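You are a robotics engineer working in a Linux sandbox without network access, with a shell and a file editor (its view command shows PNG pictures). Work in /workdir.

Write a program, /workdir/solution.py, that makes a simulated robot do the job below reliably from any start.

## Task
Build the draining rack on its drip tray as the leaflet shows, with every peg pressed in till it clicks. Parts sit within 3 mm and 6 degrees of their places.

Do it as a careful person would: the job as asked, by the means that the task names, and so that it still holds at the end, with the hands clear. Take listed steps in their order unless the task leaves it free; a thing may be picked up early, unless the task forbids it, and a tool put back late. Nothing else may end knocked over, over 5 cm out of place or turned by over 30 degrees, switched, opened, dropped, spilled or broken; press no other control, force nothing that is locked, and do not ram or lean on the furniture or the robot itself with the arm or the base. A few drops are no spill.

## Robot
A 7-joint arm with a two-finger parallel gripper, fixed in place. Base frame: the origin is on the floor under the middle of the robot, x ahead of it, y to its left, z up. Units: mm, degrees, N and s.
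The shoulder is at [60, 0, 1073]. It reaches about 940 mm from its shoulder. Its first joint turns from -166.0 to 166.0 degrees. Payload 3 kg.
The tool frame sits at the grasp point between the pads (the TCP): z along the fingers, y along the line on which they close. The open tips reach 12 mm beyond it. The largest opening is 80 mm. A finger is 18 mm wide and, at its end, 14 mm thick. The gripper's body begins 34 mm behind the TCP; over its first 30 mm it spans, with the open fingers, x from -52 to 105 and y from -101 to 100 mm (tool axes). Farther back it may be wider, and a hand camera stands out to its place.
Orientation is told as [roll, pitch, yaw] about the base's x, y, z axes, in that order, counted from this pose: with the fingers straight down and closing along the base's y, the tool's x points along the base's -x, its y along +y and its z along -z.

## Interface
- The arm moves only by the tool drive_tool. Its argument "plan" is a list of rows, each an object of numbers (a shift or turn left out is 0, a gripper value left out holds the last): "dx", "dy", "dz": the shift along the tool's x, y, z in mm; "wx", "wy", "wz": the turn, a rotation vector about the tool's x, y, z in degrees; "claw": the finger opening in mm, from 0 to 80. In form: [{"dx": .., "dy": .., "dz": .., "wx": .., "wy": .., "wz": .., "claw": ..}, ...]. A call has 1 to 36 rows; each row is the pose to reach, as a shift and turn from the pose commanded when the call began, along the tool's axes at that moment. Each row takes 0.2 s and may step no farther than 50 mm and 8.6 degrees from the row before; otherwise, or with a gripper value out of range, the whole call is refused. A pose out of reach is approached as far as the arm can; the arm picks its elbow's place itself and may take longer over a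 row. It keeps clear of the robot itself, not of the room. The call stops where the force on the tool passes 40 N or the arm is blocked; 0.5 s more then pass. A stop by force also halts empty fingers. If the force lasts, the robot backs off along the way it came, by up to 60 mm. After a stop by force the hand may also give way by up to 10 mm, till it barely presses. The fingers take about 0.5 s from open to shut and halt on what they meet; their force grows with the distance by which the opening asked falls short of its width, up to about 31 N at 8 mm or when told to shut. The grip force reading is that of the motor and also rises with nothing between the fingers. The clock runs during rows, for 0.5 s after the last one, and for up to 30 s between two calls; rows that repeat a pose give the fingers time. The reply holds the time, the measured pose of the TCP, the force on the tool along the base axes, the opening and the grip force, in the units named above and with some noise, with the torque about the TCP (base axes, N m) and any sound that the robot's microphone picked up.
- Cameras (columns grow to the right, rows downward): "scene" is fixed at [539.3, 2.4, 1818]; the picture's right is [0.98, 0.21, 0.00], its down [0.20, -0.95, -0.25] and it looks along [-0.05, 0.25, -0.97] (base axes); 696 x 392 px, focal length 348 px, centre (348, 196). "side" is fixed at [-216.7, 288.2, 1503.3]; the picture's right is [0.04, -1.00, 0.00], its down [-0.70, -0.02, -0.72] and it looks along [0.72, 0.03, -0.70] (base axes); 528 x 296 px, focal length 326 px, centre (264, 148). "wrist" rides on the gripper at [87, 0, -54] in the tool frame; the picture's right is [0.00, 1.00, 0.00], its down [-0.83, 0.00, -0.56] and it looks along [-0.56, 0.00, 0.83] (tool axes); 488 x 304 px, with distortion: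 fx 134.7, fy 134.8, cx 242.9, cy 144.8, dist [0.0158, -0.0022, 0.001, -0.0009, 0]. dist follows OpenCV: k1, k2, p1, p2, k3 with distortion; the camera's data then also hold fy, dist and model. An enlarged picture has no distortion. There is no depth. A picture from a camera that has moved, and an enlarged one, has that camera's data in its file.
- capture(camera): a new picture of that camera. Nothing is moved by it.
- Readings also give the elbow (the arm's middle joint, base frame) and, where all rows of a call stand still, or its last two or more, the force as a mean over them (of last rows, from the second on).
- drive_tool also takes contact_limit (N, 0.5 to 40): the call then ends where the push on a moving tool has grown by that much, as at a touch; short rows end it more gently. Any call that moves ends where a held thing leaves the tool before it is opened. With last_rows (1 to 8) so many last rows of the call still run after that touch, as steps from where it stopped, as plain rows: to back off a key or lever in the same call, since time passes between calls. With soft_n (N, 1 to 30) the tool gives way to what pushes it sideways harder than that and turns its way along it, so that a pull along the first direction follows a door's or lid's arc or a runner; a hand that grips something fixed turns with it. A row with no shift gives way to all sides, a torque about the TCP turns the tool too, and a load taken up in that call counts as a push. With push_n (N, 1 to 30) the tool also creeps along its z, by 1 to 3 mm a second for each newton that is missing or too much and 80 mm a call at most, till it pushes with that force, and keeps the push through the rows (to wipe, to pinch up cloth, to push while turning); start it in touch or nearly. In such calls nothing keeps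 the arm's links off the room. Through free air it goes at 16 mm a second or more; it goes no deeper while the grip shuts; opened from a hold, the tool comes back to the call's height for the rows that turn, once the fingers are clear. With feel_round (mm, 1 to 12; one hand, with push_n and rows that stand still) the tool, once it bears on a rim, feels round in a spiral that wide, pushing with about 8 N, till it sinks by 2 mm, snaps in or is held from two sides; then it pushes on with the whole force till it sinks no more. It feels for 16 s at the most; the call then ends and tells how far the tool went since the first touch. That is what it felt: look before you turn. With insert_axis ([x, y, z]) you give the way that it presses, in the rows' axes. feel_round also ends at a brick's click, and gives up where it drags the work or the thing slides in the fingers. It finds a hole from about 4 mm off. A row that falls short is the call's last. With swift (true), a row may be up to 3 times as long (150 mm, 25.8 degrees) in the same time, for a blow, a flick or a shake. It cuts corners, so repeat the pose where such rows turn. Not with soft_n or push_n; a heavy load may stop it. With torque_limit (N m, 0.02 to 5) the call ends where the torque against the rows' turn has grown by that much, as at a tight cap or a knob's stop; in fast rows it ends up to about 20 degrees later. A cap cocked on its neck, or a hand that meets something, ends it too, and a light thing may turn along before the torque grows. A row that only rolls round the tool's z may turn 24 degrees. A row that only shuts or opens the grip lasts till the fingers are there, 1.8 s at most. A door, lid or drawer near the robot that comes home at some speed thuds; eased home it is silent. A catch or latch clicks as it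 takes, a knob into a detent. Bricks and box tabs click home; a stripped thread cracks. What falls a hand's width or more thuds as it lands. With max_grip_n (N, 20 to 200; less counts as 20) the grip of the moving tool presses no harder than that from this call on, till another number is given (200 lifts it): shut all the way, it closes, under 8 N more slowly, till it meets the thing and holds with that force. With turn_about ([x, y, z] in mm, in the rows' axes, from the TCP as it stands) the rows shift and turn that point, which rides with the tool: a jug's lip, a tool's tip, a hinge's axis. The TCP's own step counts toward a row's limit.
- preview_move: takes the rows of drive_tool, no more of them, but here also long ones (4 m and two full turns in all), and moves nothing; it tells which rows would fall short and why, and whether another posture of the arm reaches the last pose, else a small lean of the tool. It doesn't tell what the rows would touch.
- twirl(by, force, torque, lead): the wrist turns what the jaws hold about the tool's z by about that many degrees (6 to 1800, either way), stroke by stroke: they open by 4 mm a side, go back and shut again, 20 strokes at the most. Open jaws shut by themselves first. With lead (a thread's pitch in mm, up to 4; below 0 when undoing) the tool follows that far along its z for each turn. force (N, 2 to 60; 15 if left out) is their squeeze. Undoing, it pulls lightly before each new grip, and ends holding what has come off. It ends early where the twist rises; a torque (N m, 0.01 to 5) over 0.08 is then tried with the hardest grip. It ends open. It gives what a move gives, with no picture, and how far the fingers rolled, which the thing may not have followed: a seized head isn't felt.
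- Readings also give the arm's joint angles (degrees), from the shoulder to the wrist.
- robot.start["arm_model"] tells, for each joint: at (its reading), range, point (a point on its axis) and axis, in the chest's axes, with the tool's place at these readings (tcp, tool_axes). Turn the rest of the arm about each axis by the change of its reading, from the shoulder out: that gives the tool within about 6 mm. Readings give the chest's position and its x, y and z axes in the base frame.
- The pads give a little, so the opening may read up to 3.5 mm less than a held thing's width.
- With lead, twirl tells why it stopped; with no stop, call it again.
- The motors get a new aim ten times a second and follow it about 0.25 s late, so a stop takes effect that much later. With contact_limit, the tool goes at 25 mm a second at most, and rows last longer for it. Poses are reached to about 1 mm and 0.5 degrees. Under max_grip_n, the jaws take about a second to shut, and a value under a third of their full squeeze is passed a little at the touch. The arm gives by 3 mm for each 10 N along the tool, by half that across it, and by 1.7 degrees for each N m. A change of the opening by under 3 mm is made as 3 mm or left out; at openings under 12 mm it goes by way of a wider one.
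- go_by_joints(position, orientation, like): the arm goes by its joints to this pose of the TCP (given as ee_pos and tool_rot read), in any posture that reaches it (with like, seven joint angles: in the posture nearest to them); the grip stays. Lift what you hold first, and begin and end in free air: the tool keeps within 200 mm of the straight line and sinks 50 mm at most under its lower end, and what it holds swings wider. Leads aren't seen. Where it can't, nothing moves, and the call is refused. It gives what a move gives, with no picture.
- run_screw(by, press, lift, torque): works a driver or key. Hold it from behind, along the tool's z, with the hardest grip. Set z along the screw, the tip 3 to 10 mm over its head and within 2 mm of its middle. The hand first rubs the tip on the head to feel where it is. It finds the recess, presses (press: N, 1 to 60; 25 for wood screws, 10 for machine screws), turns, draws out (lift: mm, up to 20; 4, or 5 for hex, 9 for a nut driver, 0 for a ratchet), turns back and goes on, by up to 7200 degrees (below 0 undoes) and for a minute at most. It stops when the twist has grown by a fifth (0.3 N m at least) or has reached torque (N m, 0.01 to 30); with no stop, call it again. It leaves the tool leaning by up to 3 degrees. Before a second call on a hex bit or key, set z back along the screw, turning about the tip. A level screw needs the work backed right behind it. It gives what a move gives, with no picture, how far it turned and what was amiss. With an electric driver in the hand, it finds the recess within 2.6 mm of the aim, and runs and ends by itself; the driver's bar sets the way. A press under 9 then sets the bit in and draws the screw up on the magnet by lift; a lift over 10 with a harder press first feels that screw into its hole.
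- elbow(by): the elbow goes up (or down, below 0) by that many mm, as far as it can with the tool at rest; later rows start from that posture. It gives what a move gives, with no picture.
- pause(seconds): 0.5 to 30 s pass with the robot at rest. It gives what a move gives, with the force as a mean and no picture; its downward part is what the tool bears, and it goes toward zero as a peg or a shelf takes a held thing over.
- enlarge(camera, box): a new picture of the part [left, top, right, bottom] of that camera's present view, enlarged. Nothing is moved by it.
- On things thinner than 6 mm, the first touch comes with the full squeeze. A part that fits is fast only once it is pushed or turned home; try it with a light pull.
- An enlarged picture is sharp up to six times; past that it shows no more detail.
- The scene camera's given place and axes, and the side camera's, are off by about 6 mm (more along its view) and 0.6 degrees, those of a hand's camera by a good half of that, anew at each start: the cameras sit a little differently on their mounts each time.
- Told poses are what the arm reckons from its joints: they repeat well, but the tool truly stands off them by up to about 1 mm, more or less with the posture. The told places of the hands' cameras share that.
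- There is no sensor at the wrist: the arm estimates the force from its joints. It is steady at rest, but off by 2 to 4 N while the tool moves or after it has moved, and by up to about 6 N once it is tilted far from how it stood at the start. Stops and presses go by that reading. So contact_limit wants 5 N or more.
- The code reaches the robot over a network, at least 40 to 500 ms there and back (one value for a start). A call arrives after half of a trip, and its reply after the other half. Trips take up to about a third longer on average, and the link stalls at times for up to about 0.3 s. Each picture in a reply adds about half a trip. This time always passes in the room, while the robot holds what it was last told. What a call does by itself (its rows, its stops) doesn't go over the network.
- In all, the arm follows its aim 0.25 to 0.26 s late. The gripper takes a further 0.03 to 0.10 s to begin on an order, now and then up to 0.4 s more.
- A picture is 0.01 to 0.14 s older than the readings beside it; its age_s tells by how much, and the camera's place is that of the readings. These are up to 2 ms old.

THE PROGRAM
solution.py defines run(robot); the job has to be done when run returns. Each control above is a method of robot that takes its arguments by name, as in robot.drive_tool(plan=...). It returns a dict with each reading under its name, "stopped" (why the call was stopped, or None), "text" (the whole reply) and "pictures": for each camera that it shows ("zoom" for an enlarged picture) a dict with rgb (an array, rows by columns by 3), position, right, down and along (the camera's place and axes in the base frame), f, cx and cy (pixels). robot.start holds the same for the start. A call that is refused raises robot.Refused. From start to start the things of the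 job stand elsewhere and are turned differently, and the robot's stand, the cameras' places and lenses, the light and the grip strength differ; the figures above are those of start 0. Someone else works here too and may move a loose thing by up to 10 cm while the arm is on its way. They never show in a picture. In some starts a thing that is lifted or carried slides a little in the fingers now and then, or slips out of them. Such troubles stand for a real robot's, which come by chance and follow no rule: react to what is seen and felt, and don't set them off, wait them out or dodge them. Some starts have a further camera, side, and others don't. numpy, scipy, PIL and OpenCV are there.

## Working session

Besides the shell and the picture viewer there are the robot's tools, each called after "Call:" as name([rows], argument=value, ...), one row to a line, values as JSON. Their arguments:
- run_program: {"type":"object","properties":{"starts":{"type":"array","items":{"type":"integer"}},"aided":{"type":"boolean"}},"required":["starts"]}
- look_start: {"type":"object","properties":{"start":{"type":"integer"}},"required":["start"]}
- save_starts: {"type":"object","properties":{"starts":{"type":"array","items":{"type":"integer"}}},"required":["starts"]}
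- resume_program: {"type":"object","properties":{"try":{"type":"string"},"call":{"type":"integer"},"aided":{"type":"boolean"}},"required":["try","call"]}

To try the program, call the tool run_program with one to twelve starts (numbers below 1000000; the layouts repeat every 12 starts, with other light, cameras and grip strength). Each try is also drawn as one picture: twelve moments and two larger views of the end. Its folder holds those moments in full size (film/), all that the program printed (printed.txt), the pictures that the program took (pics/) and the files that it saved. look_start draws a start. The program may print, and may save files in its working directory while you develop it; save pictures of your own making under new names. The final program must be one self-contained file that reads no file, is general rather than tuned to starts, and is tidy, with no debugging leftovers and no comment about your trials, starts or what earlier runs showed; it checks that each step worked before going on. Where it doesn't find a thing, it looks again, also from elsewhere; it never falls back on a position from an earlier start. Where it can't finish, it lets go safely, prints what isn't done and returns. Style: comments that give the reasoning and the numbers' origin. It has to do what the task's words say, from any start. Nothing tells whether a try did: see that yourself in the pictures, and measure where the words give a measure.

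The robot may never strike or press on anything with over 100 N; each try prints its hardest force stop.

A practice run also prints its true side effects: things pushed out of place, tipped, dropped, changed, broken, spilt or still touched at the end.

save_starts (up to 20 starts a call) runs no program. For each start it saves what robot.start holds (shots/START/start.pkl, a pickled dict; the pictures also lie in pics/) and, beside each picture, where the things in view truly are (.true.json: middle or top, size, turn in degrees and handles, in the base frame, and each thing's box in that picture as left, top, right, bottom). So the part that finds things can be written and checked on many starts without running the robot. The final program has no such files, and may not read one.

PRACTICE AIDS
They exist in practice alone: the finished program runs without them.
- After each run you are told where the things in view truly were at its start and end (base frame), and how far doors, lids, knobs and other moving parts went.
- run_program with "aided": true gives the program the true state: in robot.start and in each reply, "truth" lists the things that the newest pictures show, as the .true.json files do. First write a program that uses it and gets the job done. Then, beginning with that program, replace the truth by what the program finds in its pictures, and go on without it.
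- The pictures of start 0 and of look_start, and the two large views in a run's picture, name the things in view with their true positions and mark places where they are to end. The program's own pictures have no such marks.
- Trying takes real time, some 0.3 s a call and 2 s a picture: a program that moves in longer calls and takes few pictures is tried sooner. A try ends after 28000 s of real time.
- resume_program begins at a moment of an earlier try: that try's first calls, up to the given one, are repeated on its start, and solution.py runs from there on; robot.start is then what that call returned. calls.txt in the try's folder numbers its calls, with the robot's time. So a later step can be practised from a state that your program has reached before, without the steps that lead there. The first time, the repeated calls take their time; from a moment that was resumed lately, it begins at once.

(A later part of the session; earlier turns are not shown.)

```bash
cd /workdir; wc -l src/*.py dev/*.py; cat dev/build.sh
```

```text
   303 src/p1_geometry.py
   133 src/p2_arm.py
   215 src/p3_plan.py
   439 src/p4_vision.py
   440 src/p5_job.py
    51 dev/base.py
    40 dev/col.py
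     9 dev/ed.py
    43 dev/exp1.py
    29 dev/g2.py
    42 dev/g3.py
    12 dev/g4.py
    28 dev/g5.py
    17 dev/g6.py
    95 dev/geo.py
    23 dev/holds.py
    11 dev/kin_test.py
    52 dev/lib.py
    13 dev/mont.py
    13 dev/montage.py
     9 dev/pick.py
    18 dev/rect.py
    11 dev/t1.py
    11 dev/t2.py
    22 dev/t3.py
    12 dev/t_cal.py
    24 dev/t_find.py
    15 dev/t_hold.py
     7 dev/t_like.py
    18 dev/t_plan.py
    87 dev/tail.py
     9 dev/truths.py
  2251 total
#!/bin/sh
# build.sh [final]
cd /workdir; cat src/p[0-9]_*.py > solution.py; [ "$1" = final ] || cat dev/tail.py >> solution.py; python3 -m py_compile solution.py && wc -l solution.py
```

```bash
cd /workdir; cat src/p1_geometry.py src/p2_arm.py
```

```text
"""Builds the draining rack on its drip tray, in the order of the leaflet.

The tray is found in the scene camera; everything else is measured with the wrist camera, by fitting
the outlines of models to enlarged pictures. Each part is looked at afresh before it is taken, again
in the fingers before it goes in, and once more in its place. A part that can't be taken in a way that
also seats it (it lies on its side, or is far off) is first put down in a better pose.

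Units are mm, degrees and N. Poses are 4 x 4 matrices in the base frame unless said otherwise.
"""
import itertools
from dataclasses import dataclass
from functools import cached_property

import cv2
import numpy as np
from scipy.linalg import block_diag
from scipy.ndimage import gaussian_filter1d
from scipy.spatial import ConvexHull
from scipy.spatial.transform import Rotation

inv = np.linalg.inv
norm = np.linalg.norm
X, Y, Z = np.eye(3)


class Trouble(Exception):
    """A step went wrong, but may be tried again."""


# ---------------------------------------------------------------------------------------------- poses

def pose(shift=(0, 0, 0), turn=(0, 0, 0)):
    """The pose, or stack of poses, with this shift and this rotation vector."""
    shift, turn = np.broadcast_arrays(np.asarray(shift, float), np.asarray(turn, float))
    T = np.zeros(shift.shape[:-1] + (4, 4))
    rotation = Rotation.from_rotvec(np.radians(turn).reshape(-1, 3)).as_matrix()
    T[..., :3, :3] = rotation.reshape(shift.shape[:-1] + (3, 3))
    T[..., :3, 3] = shift
    T[..., 3, 3] = 1
    return T


def frame(axes, origin):
    """The pose with these x, y and z axes."""
    T = pose(origin)
    T[:3, :3] = np.transpose(axes)
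    return T


def about(axis, angles):
    return pose(turn=np.multiply.outer(angles, axis))


def turn_of(T):
    return Rotation.from_matrix(T[..., :3, :3]).as_rotvec(degrees=True)


def apply(T, points):
    return points @ np.swapaxes(T[..., :3, :3], -1, -2) + T[..., None, :3, 3]


def raised(T, height):
    return pose(np.multiply.outer(height, Z)) @ T


def nudged(T, step):
    """T shifted by step[:3] and turned about its own origin by step[3:], both in the outer axes."""
    moved = pose(turn=step[..., 3:]) @ T
    moved[..., :3, 3] = T[..., :3, 3] + step[..., :3]
    return moved


def angle(a, b):
    """The angle between unit vectors."""
    return np.degrees(np.arccos(np.clip(np.sum(a * b, -1), -1, 1)))


def swing(a, b):
    """The smallest rotation vector that takes the unit vector a to b."""
    axis = np.cross(a, b)
    return axis / (norm(axis, axis=-1, keepdims=True) + 1e-12) * angle(a, b)[..., None]


DOWN = about(Y, 180)  # the tool at roll, pitch and yaw 0


# --------------------------------------------------------------------------------------------- shapes

def prism(profile, half_width):
    return np.array([(x, y, z) for x, z in profile for y in (-half_width, half_width)], float)


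def block(xs, ys, zs):
    return np.array(list(itertools.product(xs, ys, zs)), float)


def lathe(profile, x=0, y=0):
    """A round body from (radius, height) pairs; with 36 sides it is true to 0.4 % of the radius."""
    a = np.radians(np.arange(0, 360, 10))
    return np.vstack([np.c_[x + r * np.cos(a), y + r * np.sin(a), np.full(len(a), z)] for r, z in profile])


class Shape:
    """A body of convex pieces with their colours. Marks are flat outlines on it: (corners, facing, colour)."""

    def __init__(self, pieces, colours=None, marks=()):
        self.pieces, self.marks = pieces, marks
        self.colours = colours if isinstance(colours, list) else [colours] * len(pieces)
        self.planes = [np.unique(ConvexHull(p).equations.round(6), axis=0) for p in pieces]
        self.skins = {}

    def lowest(self, T):
        return apply(T, np.vstack(self.pieces))[..., 2].min(-1)

    def distance(self, points):
        """About how far the points are outside the body (inside: below 0)."""
        return np.min([(points @ p[:, :3].T + p[:, 3]).max(-1) for p in self.planes], axis=0)

    def skin(self, step):
        """Points all over the surface, about a step apart."""
        if step not in self.skins:
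            points = []
            for piece, planes in zip(self.pieces, self.planes):
                ticks = [np.linspace(a, b, int(np.ceil((b - a) / step)) + 1)
                         for a, b in zip(piece.min(0), piece.max(0))]
                grid = np.stack(np.meshgrid(*ticks), -1).reshape(-1, 3)
                gaps = grid @ planes[:, :3].T + planes[:, 3]
                gap, normal = gaps.max(1), planes[gaps.argmax(1), :3]
                points.append((grid - gap[:, None] * normal)[abs(gap) < 0.6 * step])
            points = np.vstack(points)
            self.skins[step] = points[abs(self.distance(points)) < 0.3]
        return self.skins[step]


# All sizes below were measured by fitting these models to close pictures from many sides.

def notched_bar(half_length, notch, side):
    """The pieces of a 20 x 26 bar with two notches, 21.4 wide and 7 deep, above (side 1) or below."""
    a, b, end = notch - 10.7, notch + 10.7, half_length
    outer = [(b, 6), (b, 11), (b + 2, 13), (end, 13), (end, 6)]
    middle = [(-a, 6), (-a, 11), (2 - a, 13), (a - 2, 13), (a, 11), (a, 6)]
    pieces = [block((-end, end), (-10, 10), (-13, 6)), prism(middle, 10),
              prism(outer, 10), prism(outer, 10) * (-1, 1, 1)]
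    return [piece * (1, 1, side) for piece in pieces]


def bar_creases(half_length, notch, side):
    """The outlines of such a bar's flat face and of the three lands opposite, and its long side edges."""
    lands = [(-half_length, -notch - 12.7), (12.7 - notch, notch - 12.7), (notch + 12.7, half_length)]
    faces = [(xs, side) for xs in lands] + [((-half_length, half_length), -side)]
    return ([(block(xs, (-10, 10), (13 * up,)), up * Z, None) for xs, up in faces]
            + [(block(xs, (10 * y,), (13 * up,)), y * Y, None) for xs, up in faces for y in (-1, 1)])


SEAT_U, NOTCH_V, HOLES = 92, 42.5, (-63, -21, 21, 63)
RING, SOCKETS = (173, 45), ((150, -55), (198, -55))

# Parts have their origin in their middle and z up as they stand in the rack.
BEARER_SHAPE = Shape(notched_bar(80, NOTCH_V, 1), "red wood", bar_creases(80, NOTCH_V, 1))
RAIL_SHAPE = Shape(notched_bar(112, SEAT_U, -1), "pale wood",
                   bar_creases(112, SEAT_U, -1) + [(lathe([(6.3, 13)], x), Z, None) for x in HOLES])
PEG_SHAPE = Shape([lathe([(4.8, -40), (6, -37), (6, 37), (4.8, 40)])], "pale wood",
                  [(lathe([(4.8, 40 * end)]), end * Z, None) for end in (1, -1)])
TALL_PEG_SHAPE = Shape([lathe([(4.8, -65), (6, -62), (6, 40)]), lathe([(6, 40), (8.5, 44), (8.5, 58), (5.8, 65)])],
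                       ["pale wood", "green"], [(lathe([(5.8, 65)]), Z, None)])
# The pot's wall mirrors what is round it; only its mouth has a colour of its own.
POT_SHAPE = Shape([lathe([(27.5, -45), (27.5, 45)])], None,
                  [(lathe([(25, 45)]), Z, "dark"), (lathe([(27.5, 45)]), Z, None)])
POT_MOUTH = Shape([lathe([(23, 43), (23, 45)])], "dark")
DIVIDER_SHAPE = Shape([lathe([(24, -54), (24, -49)]),
                       block((-22, 22), (-1.5, 1.5), (-49, 30)), block((-1.5, 1.5), (-22, 22), (-49, 30)),
                       lathe([(7, 30), (7, 51.6), (4.6, 54)])], "green")
# In the pot all mirrors green, so there only its knob and the tops of its fins are looked for, by brightness.
DIVIDER_TOP = Shape(DIVIDER_SHAPE.pieces[-1:], None,
                    [(apply(about(Z, yaw), block((9, 22), (-1.5, 1.5), (30,))), Z, None) for yaw in range(0, 360, 90)])


def tray_fittings():
    """The green brackets, ring and sockets on the tray."""
    def stop(gap, u, v, yaw):
        profile = [(gap, 0), (gap + 5, 0), (gap + 5, 10), (gap + 2, 10), (gap, 7)]
        return apply(pose((u, v, 0), yaw * Z), prism(profile, 7))

    pieces = [lathe([(32, 0), (32, 11.7)], *RING)]
    pieces += [lathe([(11, 0), (11, 18), (10, 19)], *socket) for socket in SOCKETS]
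    for u, side in itertools.product((-SEAT_U, SEAT_U), (-1, 1)):
        pieces += [stop(10.65, u, 68 * side, 0), stop(10.65, u, 68 * side, 180), stop(80.7, u, 0, 90 * side)]
    return Shape(pieces, "green")


# The tray's frame: the origin on its floor under the rack's middle, u (x) toward the ring's end and
# v (y) toward the ring's side. Tray and peg holder are fixed to one board. Areas are (u range, v range).
FITTINGS = tray_fittings()
TRAY_AREA, RIM_Z = ((-115, 225), (-100, 100)), 7.5
BOARD_AREA, BOARD_Z = ((-375, 485), (-185, 149)), -7
TABLE_Z = -22
HOLDER_U, HOLDER_PLATE_V, HOLDER_TALL_V = (280, 330), (-125, -70, -15, 40), 95
HOLDER = Shape([block((u - 14, u + 14), (-147, 117), (BOARD_Z, BOARD_Z + 20)) for u in HOLDER_U])

# The gripper in the tool frame: body, box on its back, camera, camera stalk and flange.
HAND = Shape([block((-22, 22), (-101, 101), (-100, -34)), block((-52, -20), (-20, 20), (-90, -35)),
              block((68, 108), (-18, 18), (-80, -35)),
              prism([(68, -60), (100, -80), (48, -150), (20, -130)], 12), lathe([(48, -160), (48, -100)])])
FINGER = Shape([block((-9, 9), (0, 14), (-8, 12)),
                np.vstack([block((-9, 9), (0, 14), (-8,)), block((-10, 10), (0, 26), (-20, -36))])])


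def both_fingers(points, opening):
    """Points of one finger, given from its pad's face, on both fingers at this opening (or openings)."""
    one = points + np.multiply.outer(opening, Y / 2)[..., None, :]
    return np.concatenate([one, one * (1, -1, 1)], -2)


# ---------------------------------------------------------------------------------------- kinds of parts

def spread(points, count):
    """So many of the points, each as far as can be from the ones before."""
    chosen, gaps = [], norm(points - points.mean(0), axis=1)
    for _ in range(count):
        chosen.append(points[gaps.argmax()])
        gaps = np.minimum(gaps, norm(points - chosen[-1], axis=1))
    return np.array(chosen)


@dataclass
class Kind:
    name: str
    shape: Shape
    symmetries: np.ndarray  # turns that leave the part looking the same
    rests: list             # (turn from upright, cost of putting it down so or None) for each way it can lie
    holds: list             # (tool in the part's frame, width between the pads, cost)
    entry: float            # how far below the mouth of its seat it ends
    clicks: bool = False
    is_round: bool = False
    telltale: Shape = None  # what to search for by colour, if not the whole shape

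    @cached_property
    def probes(self):
        """For each colour: points where the part shows it, and points 8 mm off the part, where it doesn't."""
        shape, rng, probes = self.telltale or self.shape, np.random.default_rng(0), []
        for colour in dict.fromkeys(shape.colours):
            on = Shape([p for p, c in zip(shape.pieces, shape.colours) if c == colour]).skin(2)
            off = on + rng.normal(0, 7, on.shape)
            off = off[abs(shape.distance(off) - 8) < 2]
            probes.append((colour, spread(on, 40), spread(off, 40)))
        return probes

    @cached_property
    def grips(self):
        """Holds that keep the part off the hand: poses (hold, symmetry, 4, 4), widths and costs."""
        tools, widths, costs = (np.array(column) for column in zip(*self.holds))
        skin = self.shape.skin(4)
        skin = skin[::max(1, len(skin) // 600)]
        fits = np.array([HAND.distance(apply(inv(tool), skin)).min() > 3 for tool in tools])
        return self.symmetries @ tools[fits, None], widths[fits], costs[fits]


def bar_holds(along):
    """Across either pair of faces, from any side, at several places, leans and depths."""
    holds = []
    for roll, x, sink, lean, flip in itertools.product(
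            (0, 90, 180), along, (10, 5, 0, -3, -8), (-60, -45, -30, -15, 0, 15, 30, 45, 60), (0, 180)):
        height, width = (20, 26) if roll == 90 else (26, 20)
        if sink < 0 and (lean or abs(x) > 20):
            continue  # the very tips of the pads hold a bar only near its middle
        tool = about(X, roll) @ pose((x, 0, height / 2 - sink), lean * Y) @ about(Z, flip) @ DOWN
        holds.append((tool, width, abs(x) / 40 + {10: 0.1, 5: 0, 0: 0.6, -3: 1.2, -8: 6}[sink]))
    return holds


def round_holds(width, heights, spins=(0,), short=0, leans=(0, 10, 20, 30, 40, 50, 60, 75, 90, 105, 120, 135, 150, 180)):
    """Across a round part, at (height, cost) pairs along it, at leans from its axis, so far short of that axis."""
    return [(about(Z, spin) @ pose((side * short, 0, z), side * lean * Y) @ DOWN, width, cost)
            for (z, cost), spin, lean, side in itertools.product(heights, spins, leans, (1, -1))
            if side == 1 or lean % 180]


def tip_holds(width, heights, axis_height):
    """For a thin part that lies on the bench: the finger tips, 18 wide and 12 long, stay 0.7 above that."""
    return [hold for lean in (60, 75, 90) for hold in round_holds(
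        width, heights, leans=[lean], short=np.dot((9, 12), about(Z, lean)[:2, 0]) + 0.7 - axis_height)]


ANY_TURN, QUARTER_TURNS, HALF_TURNS = (about(Z, np.arange(0, 360, step)) for step in (15, 90, 180))
UPRIGHT, LYING, UPSIDE_DOWN = pose(), about(Y, 90), about(X, 180)
BAR_RESTS = [(UPRIGHT, 0), (about(X, 90), 0), (UPSIDE_DOWN, None), (about(Y, 90), 1)]

BEARER = Kind("bearer", BEARER_SHAPE, HALF_TURNS, BAR_RESTS, bar_holds((-65, -20, 0, 20, 65)), 10)
RAIL = Kind("rail", RAIL_SHAPE, HALF_TURNS, BAR_RESTS, bar_holds((-72, -42, -20, 0, 20, 42, 72)), 14)
PEG = Kind("plate peg", PEG_SHAPE, np.vstack([ANY_TURN, ANY_TURN @ UPSIDE_DOWN]), [(UPRIGHT, 1), (LYING, 0)],
           round_holds(12, [(30, 0), (35, 0.5), (15, 1), (0, 2)]) + tip_holds(12, [(30, 3), (15, 3), (0, 3)], 6),
           15, clicks=True, is_round=True)
TALL_PEG = Kind("tall peg", TALL_PEG_SHAPE, ANY_TURN, [(UPRIGHT, 3), (about(Y, 88.8), 0)],
                round_holds(17, [(52, 0)]) + round_holds(12, [(20, 1)])
                + tip_holds(17, [(50, 2)], 8.5) + tip_holds(12, [(15, 3), (-20, 3)], 7),
                19, clicks=True, is_round=True)
POT = Kind("pot", POT_SHAPE, ANY_TURN, [(UPRIGHT, 0), (LYING, 2), (UPSIDE_DOWN, None)],
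           round_holds(55, [(28, 0), (36, 0.4), (0, 1), (-30, 2)]) + round_holds(55, [(36, 1.2)], short=5),
           12, is_round=True, telltale=POT_MOUTH)
# A lying divider rests on its disc and on two fins, with the knob 5.5 degrees down.
DIVIDER = Kind("divider", DIVIDER_SHAPE, QUARTER_TURNS,
               [(UPRIGHT, 0), (about(Y, 95.5) @ about(Z, 45), 0)],
               round_holds(14, [(47, 0)], range(0, 90, 15)), 86)


# ------------------------------------------------------------------------------------------------ arm

class Arm:
    """The robot's controls in terms of poses, and what the arm can reach."""

    def __init__(self, robot):
        self.robot, self.state = robot, robot.start
        model = robot.start["arm_model"]
        chest = frame(robot.start["chest axes"], robot.start["chest position"])
        self.zero, self.limits = np.array(model["at"]), np.array(model["range"])
        self.axes = np.array(model["axis"]) @ chest[:3, :3].T
        self.pivots = apply(chest, np.array(model["point"]))
        self.tool = chest @ frame(model["tool_axes"], model["tcp"])
        self.shoulder = self.pivots[0]
        self.holding = self.clicked = False

    @property
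    def pose(self):
        rotation = Rotation.from_euler("xyz", self.state["tool_rot"], degrees=True)
        return pose(self.state["ee_pos"], rotation.as_rotvec(degrees=True)) @ DOWN

    @property
    def width(self):
        return self.state["width"]

    @property
    def push(self):
        """How hard the tool presses down."""
        return self.state["wrist_force"][2]

    def bearing(self, points):
        offset = points - self.shoulder
        return np.degrees(np.arctan2(offset[..., 1], offset[..., 0]))

    def forward(self, joints):
        """The tool's poses, and each joint's axis and pivot, for a stack of joint angles."""
        T, axes, pivots = pose(np.zeros((len(joints), 3))), [], []
        for axis, pivot, change in zip(self.axes, self.pivots, (joints - self.zero).T):
            axes.append(T[:, :3, :3] @ axis)
            pivots.append(T[:, :3, :3] @ pivot + T[:, :3, 3])
            T = T @ pose(pivot) @ about(axis, change) @ pose(-pivot)
        return T @ self.tool, np.stack(axes, 1), np.stack(pivots, 1)

    @staticmethod
    def lean_and_yaw(T, near):
        """The tool's turn as a lean from straight down after a yaw, which is taken close to near."""
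        lean = swing(-Z, T[..., :3, 2])
        yaw = turn_of(pose(turn=-lean) @ T @ DOWN)[..., 2]
        return lean, near + (yaw - near + 180) % 360 - 180

    def solve(self, T):
        """Joint angles with the elbow up for a stack of poses, their strain (inf: out of reach), pivots."""
        bearing = self.bearing(T[:, :3, 3] - 250 * T[:, :3, 2])
        middle = self.limits[6].mean()
        joints = np.tile([0.0, 15, 0, 95, 0, 70, 0], (len(T), 1))
        joints[:, 0], joints[:, 6] = bearing, bearing - self.lean_and_yaw(T, bearing - middle)[1]
        mobility = np.array([1, 1, 0.05, 1, 1, 1, 1])  # the arm itself hardly swings its elbow aside
        for _ in range(14):  # damped Newton steps, in which 300 mm count as much as a radian
            now, axes, pivots = self.forward(joints)
            error = np.c_[(T - now)[:, :3, 3] / 300, np.radians(turn_of(T @ inv(now)))]
            jacobian = np.concatenate([np.cross(axes, now[:, None, :3, 3] - pivots) / 300, axes], 2)
            weighted = jacobian * mobility[:, None]
            normal = np.swapaxes(jacobian, 1, 2) @ weighted + 0.002 * np.eye(6)
            step = np.degrees(weighted @ np.linalg.solve(normal, error[..., None]))[..., 0]
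            joints += step * np.minimum(1, 25 / (abs(step).max(1, keepdims=True) + 1e-9))
        joints[:, 6] = middle + (joints[:, 6] - middle + 180) % 360 - 180
        limits = self.limits.copy()
        limits[3, 0] = 24  # about here the arm is stretched straight
        spare = np.minimum(joints - limits[:, 0], limits[:, 1] - joints).min(1)
        reached = (norm(error, axis=1) < 0.005) & (spare > 10)
        return joints, np.where(reached, np.maximum(0, 30 - spare) / 10, np.inf), pivots

    def eased(self, poses):
        """Of poses in the order of liking, the first that is easy to reach, else the first within reach."""
        strain = self.solve(poses)[1]
        return poses[np.argmax((strain < 1.5) * 1 + np.isfinite(strain))]

    def path(self, goal, stride=45, turn=8):
        """Poses on the straight way to the goal, a row apart. The wrist turns the way its range allows."""
        start = self.pose
        here, there = self.state["joint angles"], self.solve(goal[None])[0][0]
        lean0, yaw0 = self.lean_and_yaw(start, here[0] + here[2] - here[6])
        small = norm(turn_of(goal @ inv(start))) < 10
        lean1, yaw1 = self.lean_and_yaw(goal, yaw0 if small else there[0] + there[2] - there[6])
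        shift = (goal - start)[:3, 3]
        rows = int(max(norm(shift) / stride, (abs(yaw1 - yaw0) + norm(lean1 - lean0)) / turn)) + 1
        t = np.linspace(0, 1, rows + 1)[1:, None]
        yaws = about(Z, yaw0 + t[:, 0] * (yaw1 - yaw0))
        return pose(start[:3, 3] + t * shift, lean0 + t * (lean1 - lean0)) @ yaws @ DOWN

    def drive(self, steps, claw=None, **options):
        """One call with rows given as poses in the tool's frame."""
        rows = [dict(zip(("dx", "dy", "dz", "wx", "wy", "wz"), map(float, (*step[:3, 3], *turn_of(step)))))
                for step in steps]
        if claw is not None:
            rows = [dict(row, claw=float(claw)) for row in rows]
        self.state = self.robot.drive_tool(plan=rows, **options)
        heard = [line for line in self.state["text"].splitlines() if line.startswith("heard")]
        self.clicked |= any(word in line for line in heard for word in ("snap", "click"))
        if self.holding and self.width < 6:  # the thinnest part is 12 wide
            self.holding = False
            raise Trouble("it slipped out of the fingers")

    def go(self, goal, claw=None):
        """Goes straight through free air; a held part is spared jolts."""
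        poses = self.path(goal, 30, 6) if self.holding else self.path(goal)
        # 20 rows turn by less than 180 degrees, so their rotation vectors can't be mistaken.
        for part in np.array_split(poses, -(-len(poses) // 20)):
            self.drive(inv(self.pose) @ part, claw)
            if self.state["stopped"] or norm((self.pose - part[-1])[:3, 3]) > 40:
                raise Trouble("the arm did not get there")

    def settle(self, goal):
        """Rows count from the commanded pose, not the reached one, so what is left is taken out."""
        for tolerance in (0.3, 0.3, 0.4, 1.5):
            left = inv(self.pose) @ goal
            if norm(left[:3, 3]) < tolerance and norm(turn_of(left)) < 0.7 * tolerance:
                return
            self.go(goal)
        raise Trouble("the arm did not get there")

    def slide(self, shift, limit=None, stride=10):
        """A slow straight move, which ends at a touch of limit N. Tells whether it touched."""
        rows = min(36, int(norm(shift) / stride) + 1)
        steps = np.linspace(0, 1, rows + 1)[1:, None] * (self.pose[:3, :3].T @ shift)
        self.drive(pose(steps), **({"contact_limit": limit} if limit else {}))
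        return bool(self.state["stopped"])

    def grip(self, opening):
        self.holding = False
        self.drive([pose()] * 2, opening)
```

```bash
cd /workdir; cat src/p3_plan.py; cat dev/t3.py
```

```text
# ---------------------------------------------------------------------------------------------- room

class HeightMap:
    """The highest point over each 2 mm cell of the bench, in the tray's frame.

    What is clear of this map at some pose is clear straight above it too, so the hand always comes
    from above and leaves upward.
    """

    CELL, ORIGIN, SIZE = 2, np.array([-900, -500]), (950, 550)

    def __init__(self, tray, parts):
        self.tray, self.to_tray = tray, inv(tray)
        ticks = [o + self.CELL * np.arange(n) for o, n in zip(self.ORIGIN, self.SIZE)]
        u, v = np.meshgrid(*ticks, indexing="ij")
        heights = np.full(self.SIZE, TABLE_Z, np.float32)
        heights[self.within(u, v, BOARD_AREA)] = BOARD_Z
        heights[self.within(u, v, TRAY_AREA)] = RIM_Z
        heights[self.within(u, v, TRAY_AREA, -8)] = 0
        things = [(FITTINGS, tray), (HOLDER, tray)] + [(part.kind.shape, part.pose) for part in parts]
        for shape, T in things:
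            points = apply(self.to_tray @ T, shape.skin(1.5))
            np.maximum.at(heights, self.cells(points), points[:, 2])
        self.solid = heights
        # The leaflet leans back by about 50 degrees, somewhere behind the tray: a ramp keeps the hand off.
        ramp = np.minimum(TABLE_Z + (v - 160) * np.tan(np.radians(55)), 330)
        behind = self.within(u, v, ((-450, 260), (160, 600)))
        self.maps = {0: np.where(behind, np.maximum(heights, ramp), heights).astype(np.float32)}

    @staticmethod
    def within(u, v, area, margin=0):
        (u0, u1), (v0, v1) = area
        return (u >= u0 - margin) & (u <= u1 + margin) & (v >= v0 - margin) & (v <= v1 + margin)

    def cells(self, points):
        return tuple(np.clip((points[..., k] - self.ORIGIN[k]) / self.CELL + 0.5, 0, self.SIZE[k] - 1).astype(int)
                     for k in (0, 1))

    def top(self, points, margin):
        """The greatest height within margin of points in the tray's frame (margin below 0: the least)."""
        if margin not in self.maps:
            size = 2 * (abs(margin) // self.CELL) + 1
            disc = cv2.getStructuringElement(cv2.MORPH_ELLIPSE, (size, size))
            self.maps[margin] = (cv2.dilate if margin > 0 else cv2.erode)(self.maps[0], disc)
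        return self.maps[margin][self.cells(points)]

    def lift(self, T, points):
        """How far points that ride on the poses T stay above what is truly under them."""
        points = apply(self.to_tray @ T, points)
        return (points[..., 2] - self.solid[self.cells(points)]).min(-1)

    def clearance(self, T, points, margin):
        """How far points that ride on the poses T stay above whatever lies within margin of them."""
        points = apply((self.to_tray @ T).astype(np.float32), points.astype(np.float32))
        return (points[..., 2] - self.top(points, margin)).min(-1)


# ------------------------------------------------------------------------------------------ planning

@dataclass
class Plan:
    pick: np.ndarray     # the tool where it takes the part
    opening: float       # of the fingers on their way down
    width: float         # of the part between them
    in_hand: np.ndarray  # the part in the tool's frame
    target: np.ndarray   # where the part goes
    final: bool          # whether that is its seat


class Planner:
    """Chooses how to hold a part, and where to put it down in between if no one hold does the job.

    Costs are rough grades: 0 is ideal, and putting a part down once more costs REGRIP.
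    """

    REGRIP = 5
    RELEASE = 10  # the fingers open by this much to let go

    def __init__(self, arm, room):
        self.arm, self.room = arm, room

    def rate(self, tools, openings):
        """The cost of having the tool at each of these poses, with the fingers at these openings."""
        room = self.room
        fingers = both_fingers(FINGER.skin(7), openings)
        cost = np.where(room.clearance(tools, fingers, 2) > 0.5, 0.0, np.inf)
        ok = np.isfinite(cost)
        cost[ok] += np.where(room.clearance(tools[ok], HAND.skin(12), 6) > 2, 0, np.inf)
        ok = np.isfinite(cost)
        if not ok.any():
            return cost
        tools = tools[ok]
        _, strain, pivots = self.arm.solve(tools)
        reached = np.isfinite(strain)
        if reached.any():  # the hand also has to get away again: back along itself, then up
            away = raised(tools[reached] @ pose(-30 * Z), 100)
            strain[reached] = np.maximum(strain[reached], self.arm.solve(away)[1])
        # Forearm and wrist are about 60 thick in radius, round the line from the elbow to the flange.
        links = np.stack([(pivots[:, 3] + pivots[:, 4]) / 2, pivots[:, 4], apply(tools, -207 * Z[None])[:, 0]], 1)
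        strain[room.clearance(pose(), links, 60) < 75] = np.inf
        tight = (room.clearance(tools, fingers[ok], 6) < 2.5) * 0.5 + (room.clearance(tools, HAND.skin(12), 12) < 6) * 1.5
        cost[ok] = strain + tight + (angle(tools[:, :3, 2], -Z) / 30) ** 2
        return cost

    def grade(self, kind, places, spare, misfit=3):
        """For the part at each place and each hold: the best symmetry's cost, its index and the tool's pose.

        The fingers always close along a level line; the pads turn a part that is askew by up to misfit.
        """
        grips, widths, _ = kind.grips
        tools = places[:, None, None] @ grips
        closing = tools[..., :3, 1]
        askew = np.degrees(np.arcsin(np.clip(abs(closing[..., 2]), 0, 1)))
        usable = (askew < misfit) & (angle(tools[..., :3, 2], -Z) < 63)
        level = closing[usable] * (1, 1, 0)
        turns = swing(closing[usable], level / norm(level, axis=1, keepdims=True))
        tools[usable] = nudged(tools[usable], np.c_[np.zeros_like(turns), turns])
        openings = np.broadcast_to(np.minimum(widths + spare, 80)[:, None], usable.shape)
        cost = np.full(usable.shape, np.inf)
        for chunk in np.array_split(np.argwhere(usable), usable.sum() // 2000 + 1):
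            at = tuple(chunk.T)
            cost[at] = self.rate(tools[at], openings[at]) + askew[at] / 15
        # Of equal ways, take the one with the camera on the robot's side: the wrist turns least.
        outward = tools[..., :3, 3] - self.arm.shoulder
        cost += 0.1 * (1 + np.sum(tools[..., :2, 0] * outward[..., :2], -1) / norm(outward[..., :2], axis=-1))
        best = cost.argmin(2)
        return cost.min(2), best, np.take_along_axis(tools, best[..., None, None, None], 2)[:, :, 0]

    def stopovers(self, kind, near):
        """Poses in which the part could be put down on a free, flat piece of the board, and their costs."""
        room = self.room
        (u0, u1), (v0, v1) = BOARD_AREA
        spots = np.array([(u, v, BOARD_Z) for u in range(u0, u1, 15) for v in range(v0, v1, 15)], float)
        reach = norm(apply(room.tray, spots)[:, :2] - self.arm.shoulder[:2], axis=1)
        crowded = sum(np.clip(room.top(spots, margin) - RIM_Z, 0, 60) / 60 for margin in (40, 70, 110))
        cost = crowded + abs(reach - 580) / 150 + norm(apply(room.tray, spots) - near, axis=1) / 500
        places, costs = [], []
        for rest, rest_cost in kind.rests:
            if rest_cost is None:
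                continue
            for yaw in (0,) if kind.is_round and rest[2, 2] > 0.9 else range(0, 360, 45):
                turned = about(Z, yaw) @ rest
                skin = apply(turned, kind.shape.skin(8))
                feet = spots[:, None] + skin[skin[:, 2] < skin[:, 2].min() + 25]
                flat = (room.top(feet, 24).max(1) <= BOARD_Z) & (room.top(feet, -10).min(1) >= BOARD_Z)
                if flat.any():
                    best = np.where(flat, cost, np.inf).argmin()
                    places.append(room.tray @ pose(spots[best] - kind.shape.lowest(turned) * Z) @ turned)
                    costs.append(self.REGRIP + rest_cost + cost[best] / 2)
        return np.array(places), np.array(costs)

    def parking(self, part, in_hand, width):
        """Where a part can be put down as it is held now."""
        stops, costs = self.stopovers(part.kind, part.pose[:3, 3])
        if len(stops):
            places = (stops[:, None] @ part.kind.symmetries).reshape(-1, 4, 4)
            tools = places @ inv(in_hand)
            costs = np.repeat(costs, len(part.kind.symmetries))
            costs[(abs(tools[:, 2, 1]) > 0.1) | (angle(tools[:, :3, 2], -Z) > 70)] = np.inf
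            ok = np.isfinite(costs)
            costs[ok] += self.rate(tools[ok], np.full(ok.sum(), min(80, width + 24)))
            if np.isfinite(costs.min()):
                return places[costs.argmin()]
        raise Trouble("there is no place to put it down")

    def run_up(self, tool, opening):
        """From where the tool comes to this pose, as a shift: back along itself if that is free, else up."""
        back = -30 * tool[:3, 2]
        poses = pose(np.outer((0.33, 0.67, 1), back)) @ tool
        free = (self.room.clearance(poses, HAND.skin(12), 6).min() > 2
                and self.room.clearance(poses, both_fingers(FINGER.skin(7), opening), 2).min() > 0.5)
        return back if free else 30 * Z

    def plan(self, part, seat, rng=None):
        """The next handling of the part. With rng, good holds are shuffled, to get another one."""
        kind = part.kind
        grips, widths, hold_cost = kind.grips
        if rng is not None:
            hold_cost = hold_cost + rng.uniform(0, 1.5, len(hold_cost))
        # Open wide where there is room, as that forgives an error in the part's place.
        spares = (24, 10)
        T = part.pose
        if kind.is_round:  # count its turns from a level line: across the arm's reach, or across itself
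            level = np.cross(Z, T[:3, 3] - self.arm.shoulder if abs(T[2, 2]) > 0.995 else T[:3, 2])
            level = np.cross(np.cross(T[:3, 2], level), T[:3, 2])
            level /= norm(level)
            T = frame([np.cross(level, T[:3, 2]), level, T[:3, 2]], T[:3, 3])
        graded = [self.grade(kind, T[None], spare, misfit=25) for spare in spares]
        pick_costs = np.array([g[0][0] + penalty for g, penalty in zip(graded, (0, 0.7))])
        pick_cost = pick_costs.min(0)

        places = seat[None]
        cost, symmetry, tools = self.grade(kind, places, self.RELEASE)
        lean = angle(tools[..., :3, 2], -Z)
        cost += 2 * (lean / 30) ** 2 + hold_cost  # seating wants a straight, firm hold, and pressing needs one
        cost[(lean > 45) & kind.clicks] = np.inf
        onward = cost  # for each place and hold: the cost from putting the part down there to the end
        if np.min(pick_cost + hold_cost + onward) > self.REGRIP + 2:
            stops, stop_costs = self.stopovers(kind, part.pose[:3, 3])
            if len(stops):
                stop_cost, stop_symmetry, _ = self.grade(kind, stops, spares[0])
                for _ in range(3):  # a bar on its side may need three: into the open, on end, upright
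                    remaining = (stop_cost + hold_cost + onward.min(0)).min(1)
                    onward = np.vstack([cost, stop_cost + (stop_costs + remaining)[:, None]])
                places, symmetry = np.vstack([places, stops]), np.vstack([symmetry, stop_symmetry])
        total = pick_cost + hold_cost + onward
        if not np.isfinite(total.min()):
            raise Trouble("no way to take it")
        place, hold = np.unravel_index(total.argmin(), total.shape)
        choice = pick_costs[:, hold].argmin()
        return Plan(pick=graded[choice][2][0, hold], opening=min(widths[hold] + spares[choice], 80),
                    width=widths[hold], in_hand=inv(grips[hold, symmetry[place, hold]]),
                    target=places[place], final=place == 0)
from lib import *
V,D=load_run('013_start1205'); tray=D['tray']; K={k.name:k for k in KIND.values()}
parts=[Part(K[n],p) for n,p in D['parts']]; arm=Arm(FakeRobot(5))
peg=[p for p in parts if p.kind is PEG and abs(p.pose[2,2])<.5][0]
def chain(part,seat):
    room=HeightMap(tray,[p for p in parts if p is not peg]); out=[]
    for i in range(4):
        t=time.time()
        try: r=Planner(arm,room).plan(part,seat)
        except Trouble as e: out.append(str(e)); break
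        out.append('%.0f>%.0f g%s %s up%.0f %.1fs'%(angle(r.pick[:3,2],-Z),angle((r.target@inv(r.in_hand))[:3,2],-Z),inv(r.in_hand)[:3,3].round(),(inv(tray)@r.target)[:2,3].round(),r.target[2,2],time.time()-t))
        part=Part(part.kind,r.target)
        if r.final: break
    print(part.kind.name,' | '.join(out))
peg.pose=raised(peg.pose,-HeightMap(tray,[]).lift(peg.pose,PEG.shape.skin(4))); chain(peg,tray@pose((21,-42.5,63)))
for yaw in (0,45,90,135): chain(Part(PEG,tray@pose((-250,0,-1),yaw*Z)@LYING),tray@pose((21,-42.5,63)))
chain(Part(PEG,tray@pose((0,0,6))@LYING),tray@pose((21,-42.5,63)))
chain(Part(PEG,tray@pose((165,-15,6))@LYING),tray@pose((21,-42.5,63)))
for yaw in (0,90,200): chain(Part(TALL_PEG,tray@pose((-250,0,.3),yaw*Z)@about(Y,88.8)),tray@pose((150,-55,65)))
for yaw in (0,90,200): chain(Part(POT,tray@pose((-250,0,20.5),yaw*Z)@LYING),tray@pose((173,45,45)))
chain(Part(POT,tray@pose((-250,0,38))@UPSIDE_DOWN),tray@pose((173,45,45)))
chain(Part(BEARER,tray@pose((-250,0,6),70*Z)@UPSIDE_DOWN),tray@pose((-92,0,13),90*Z))
```

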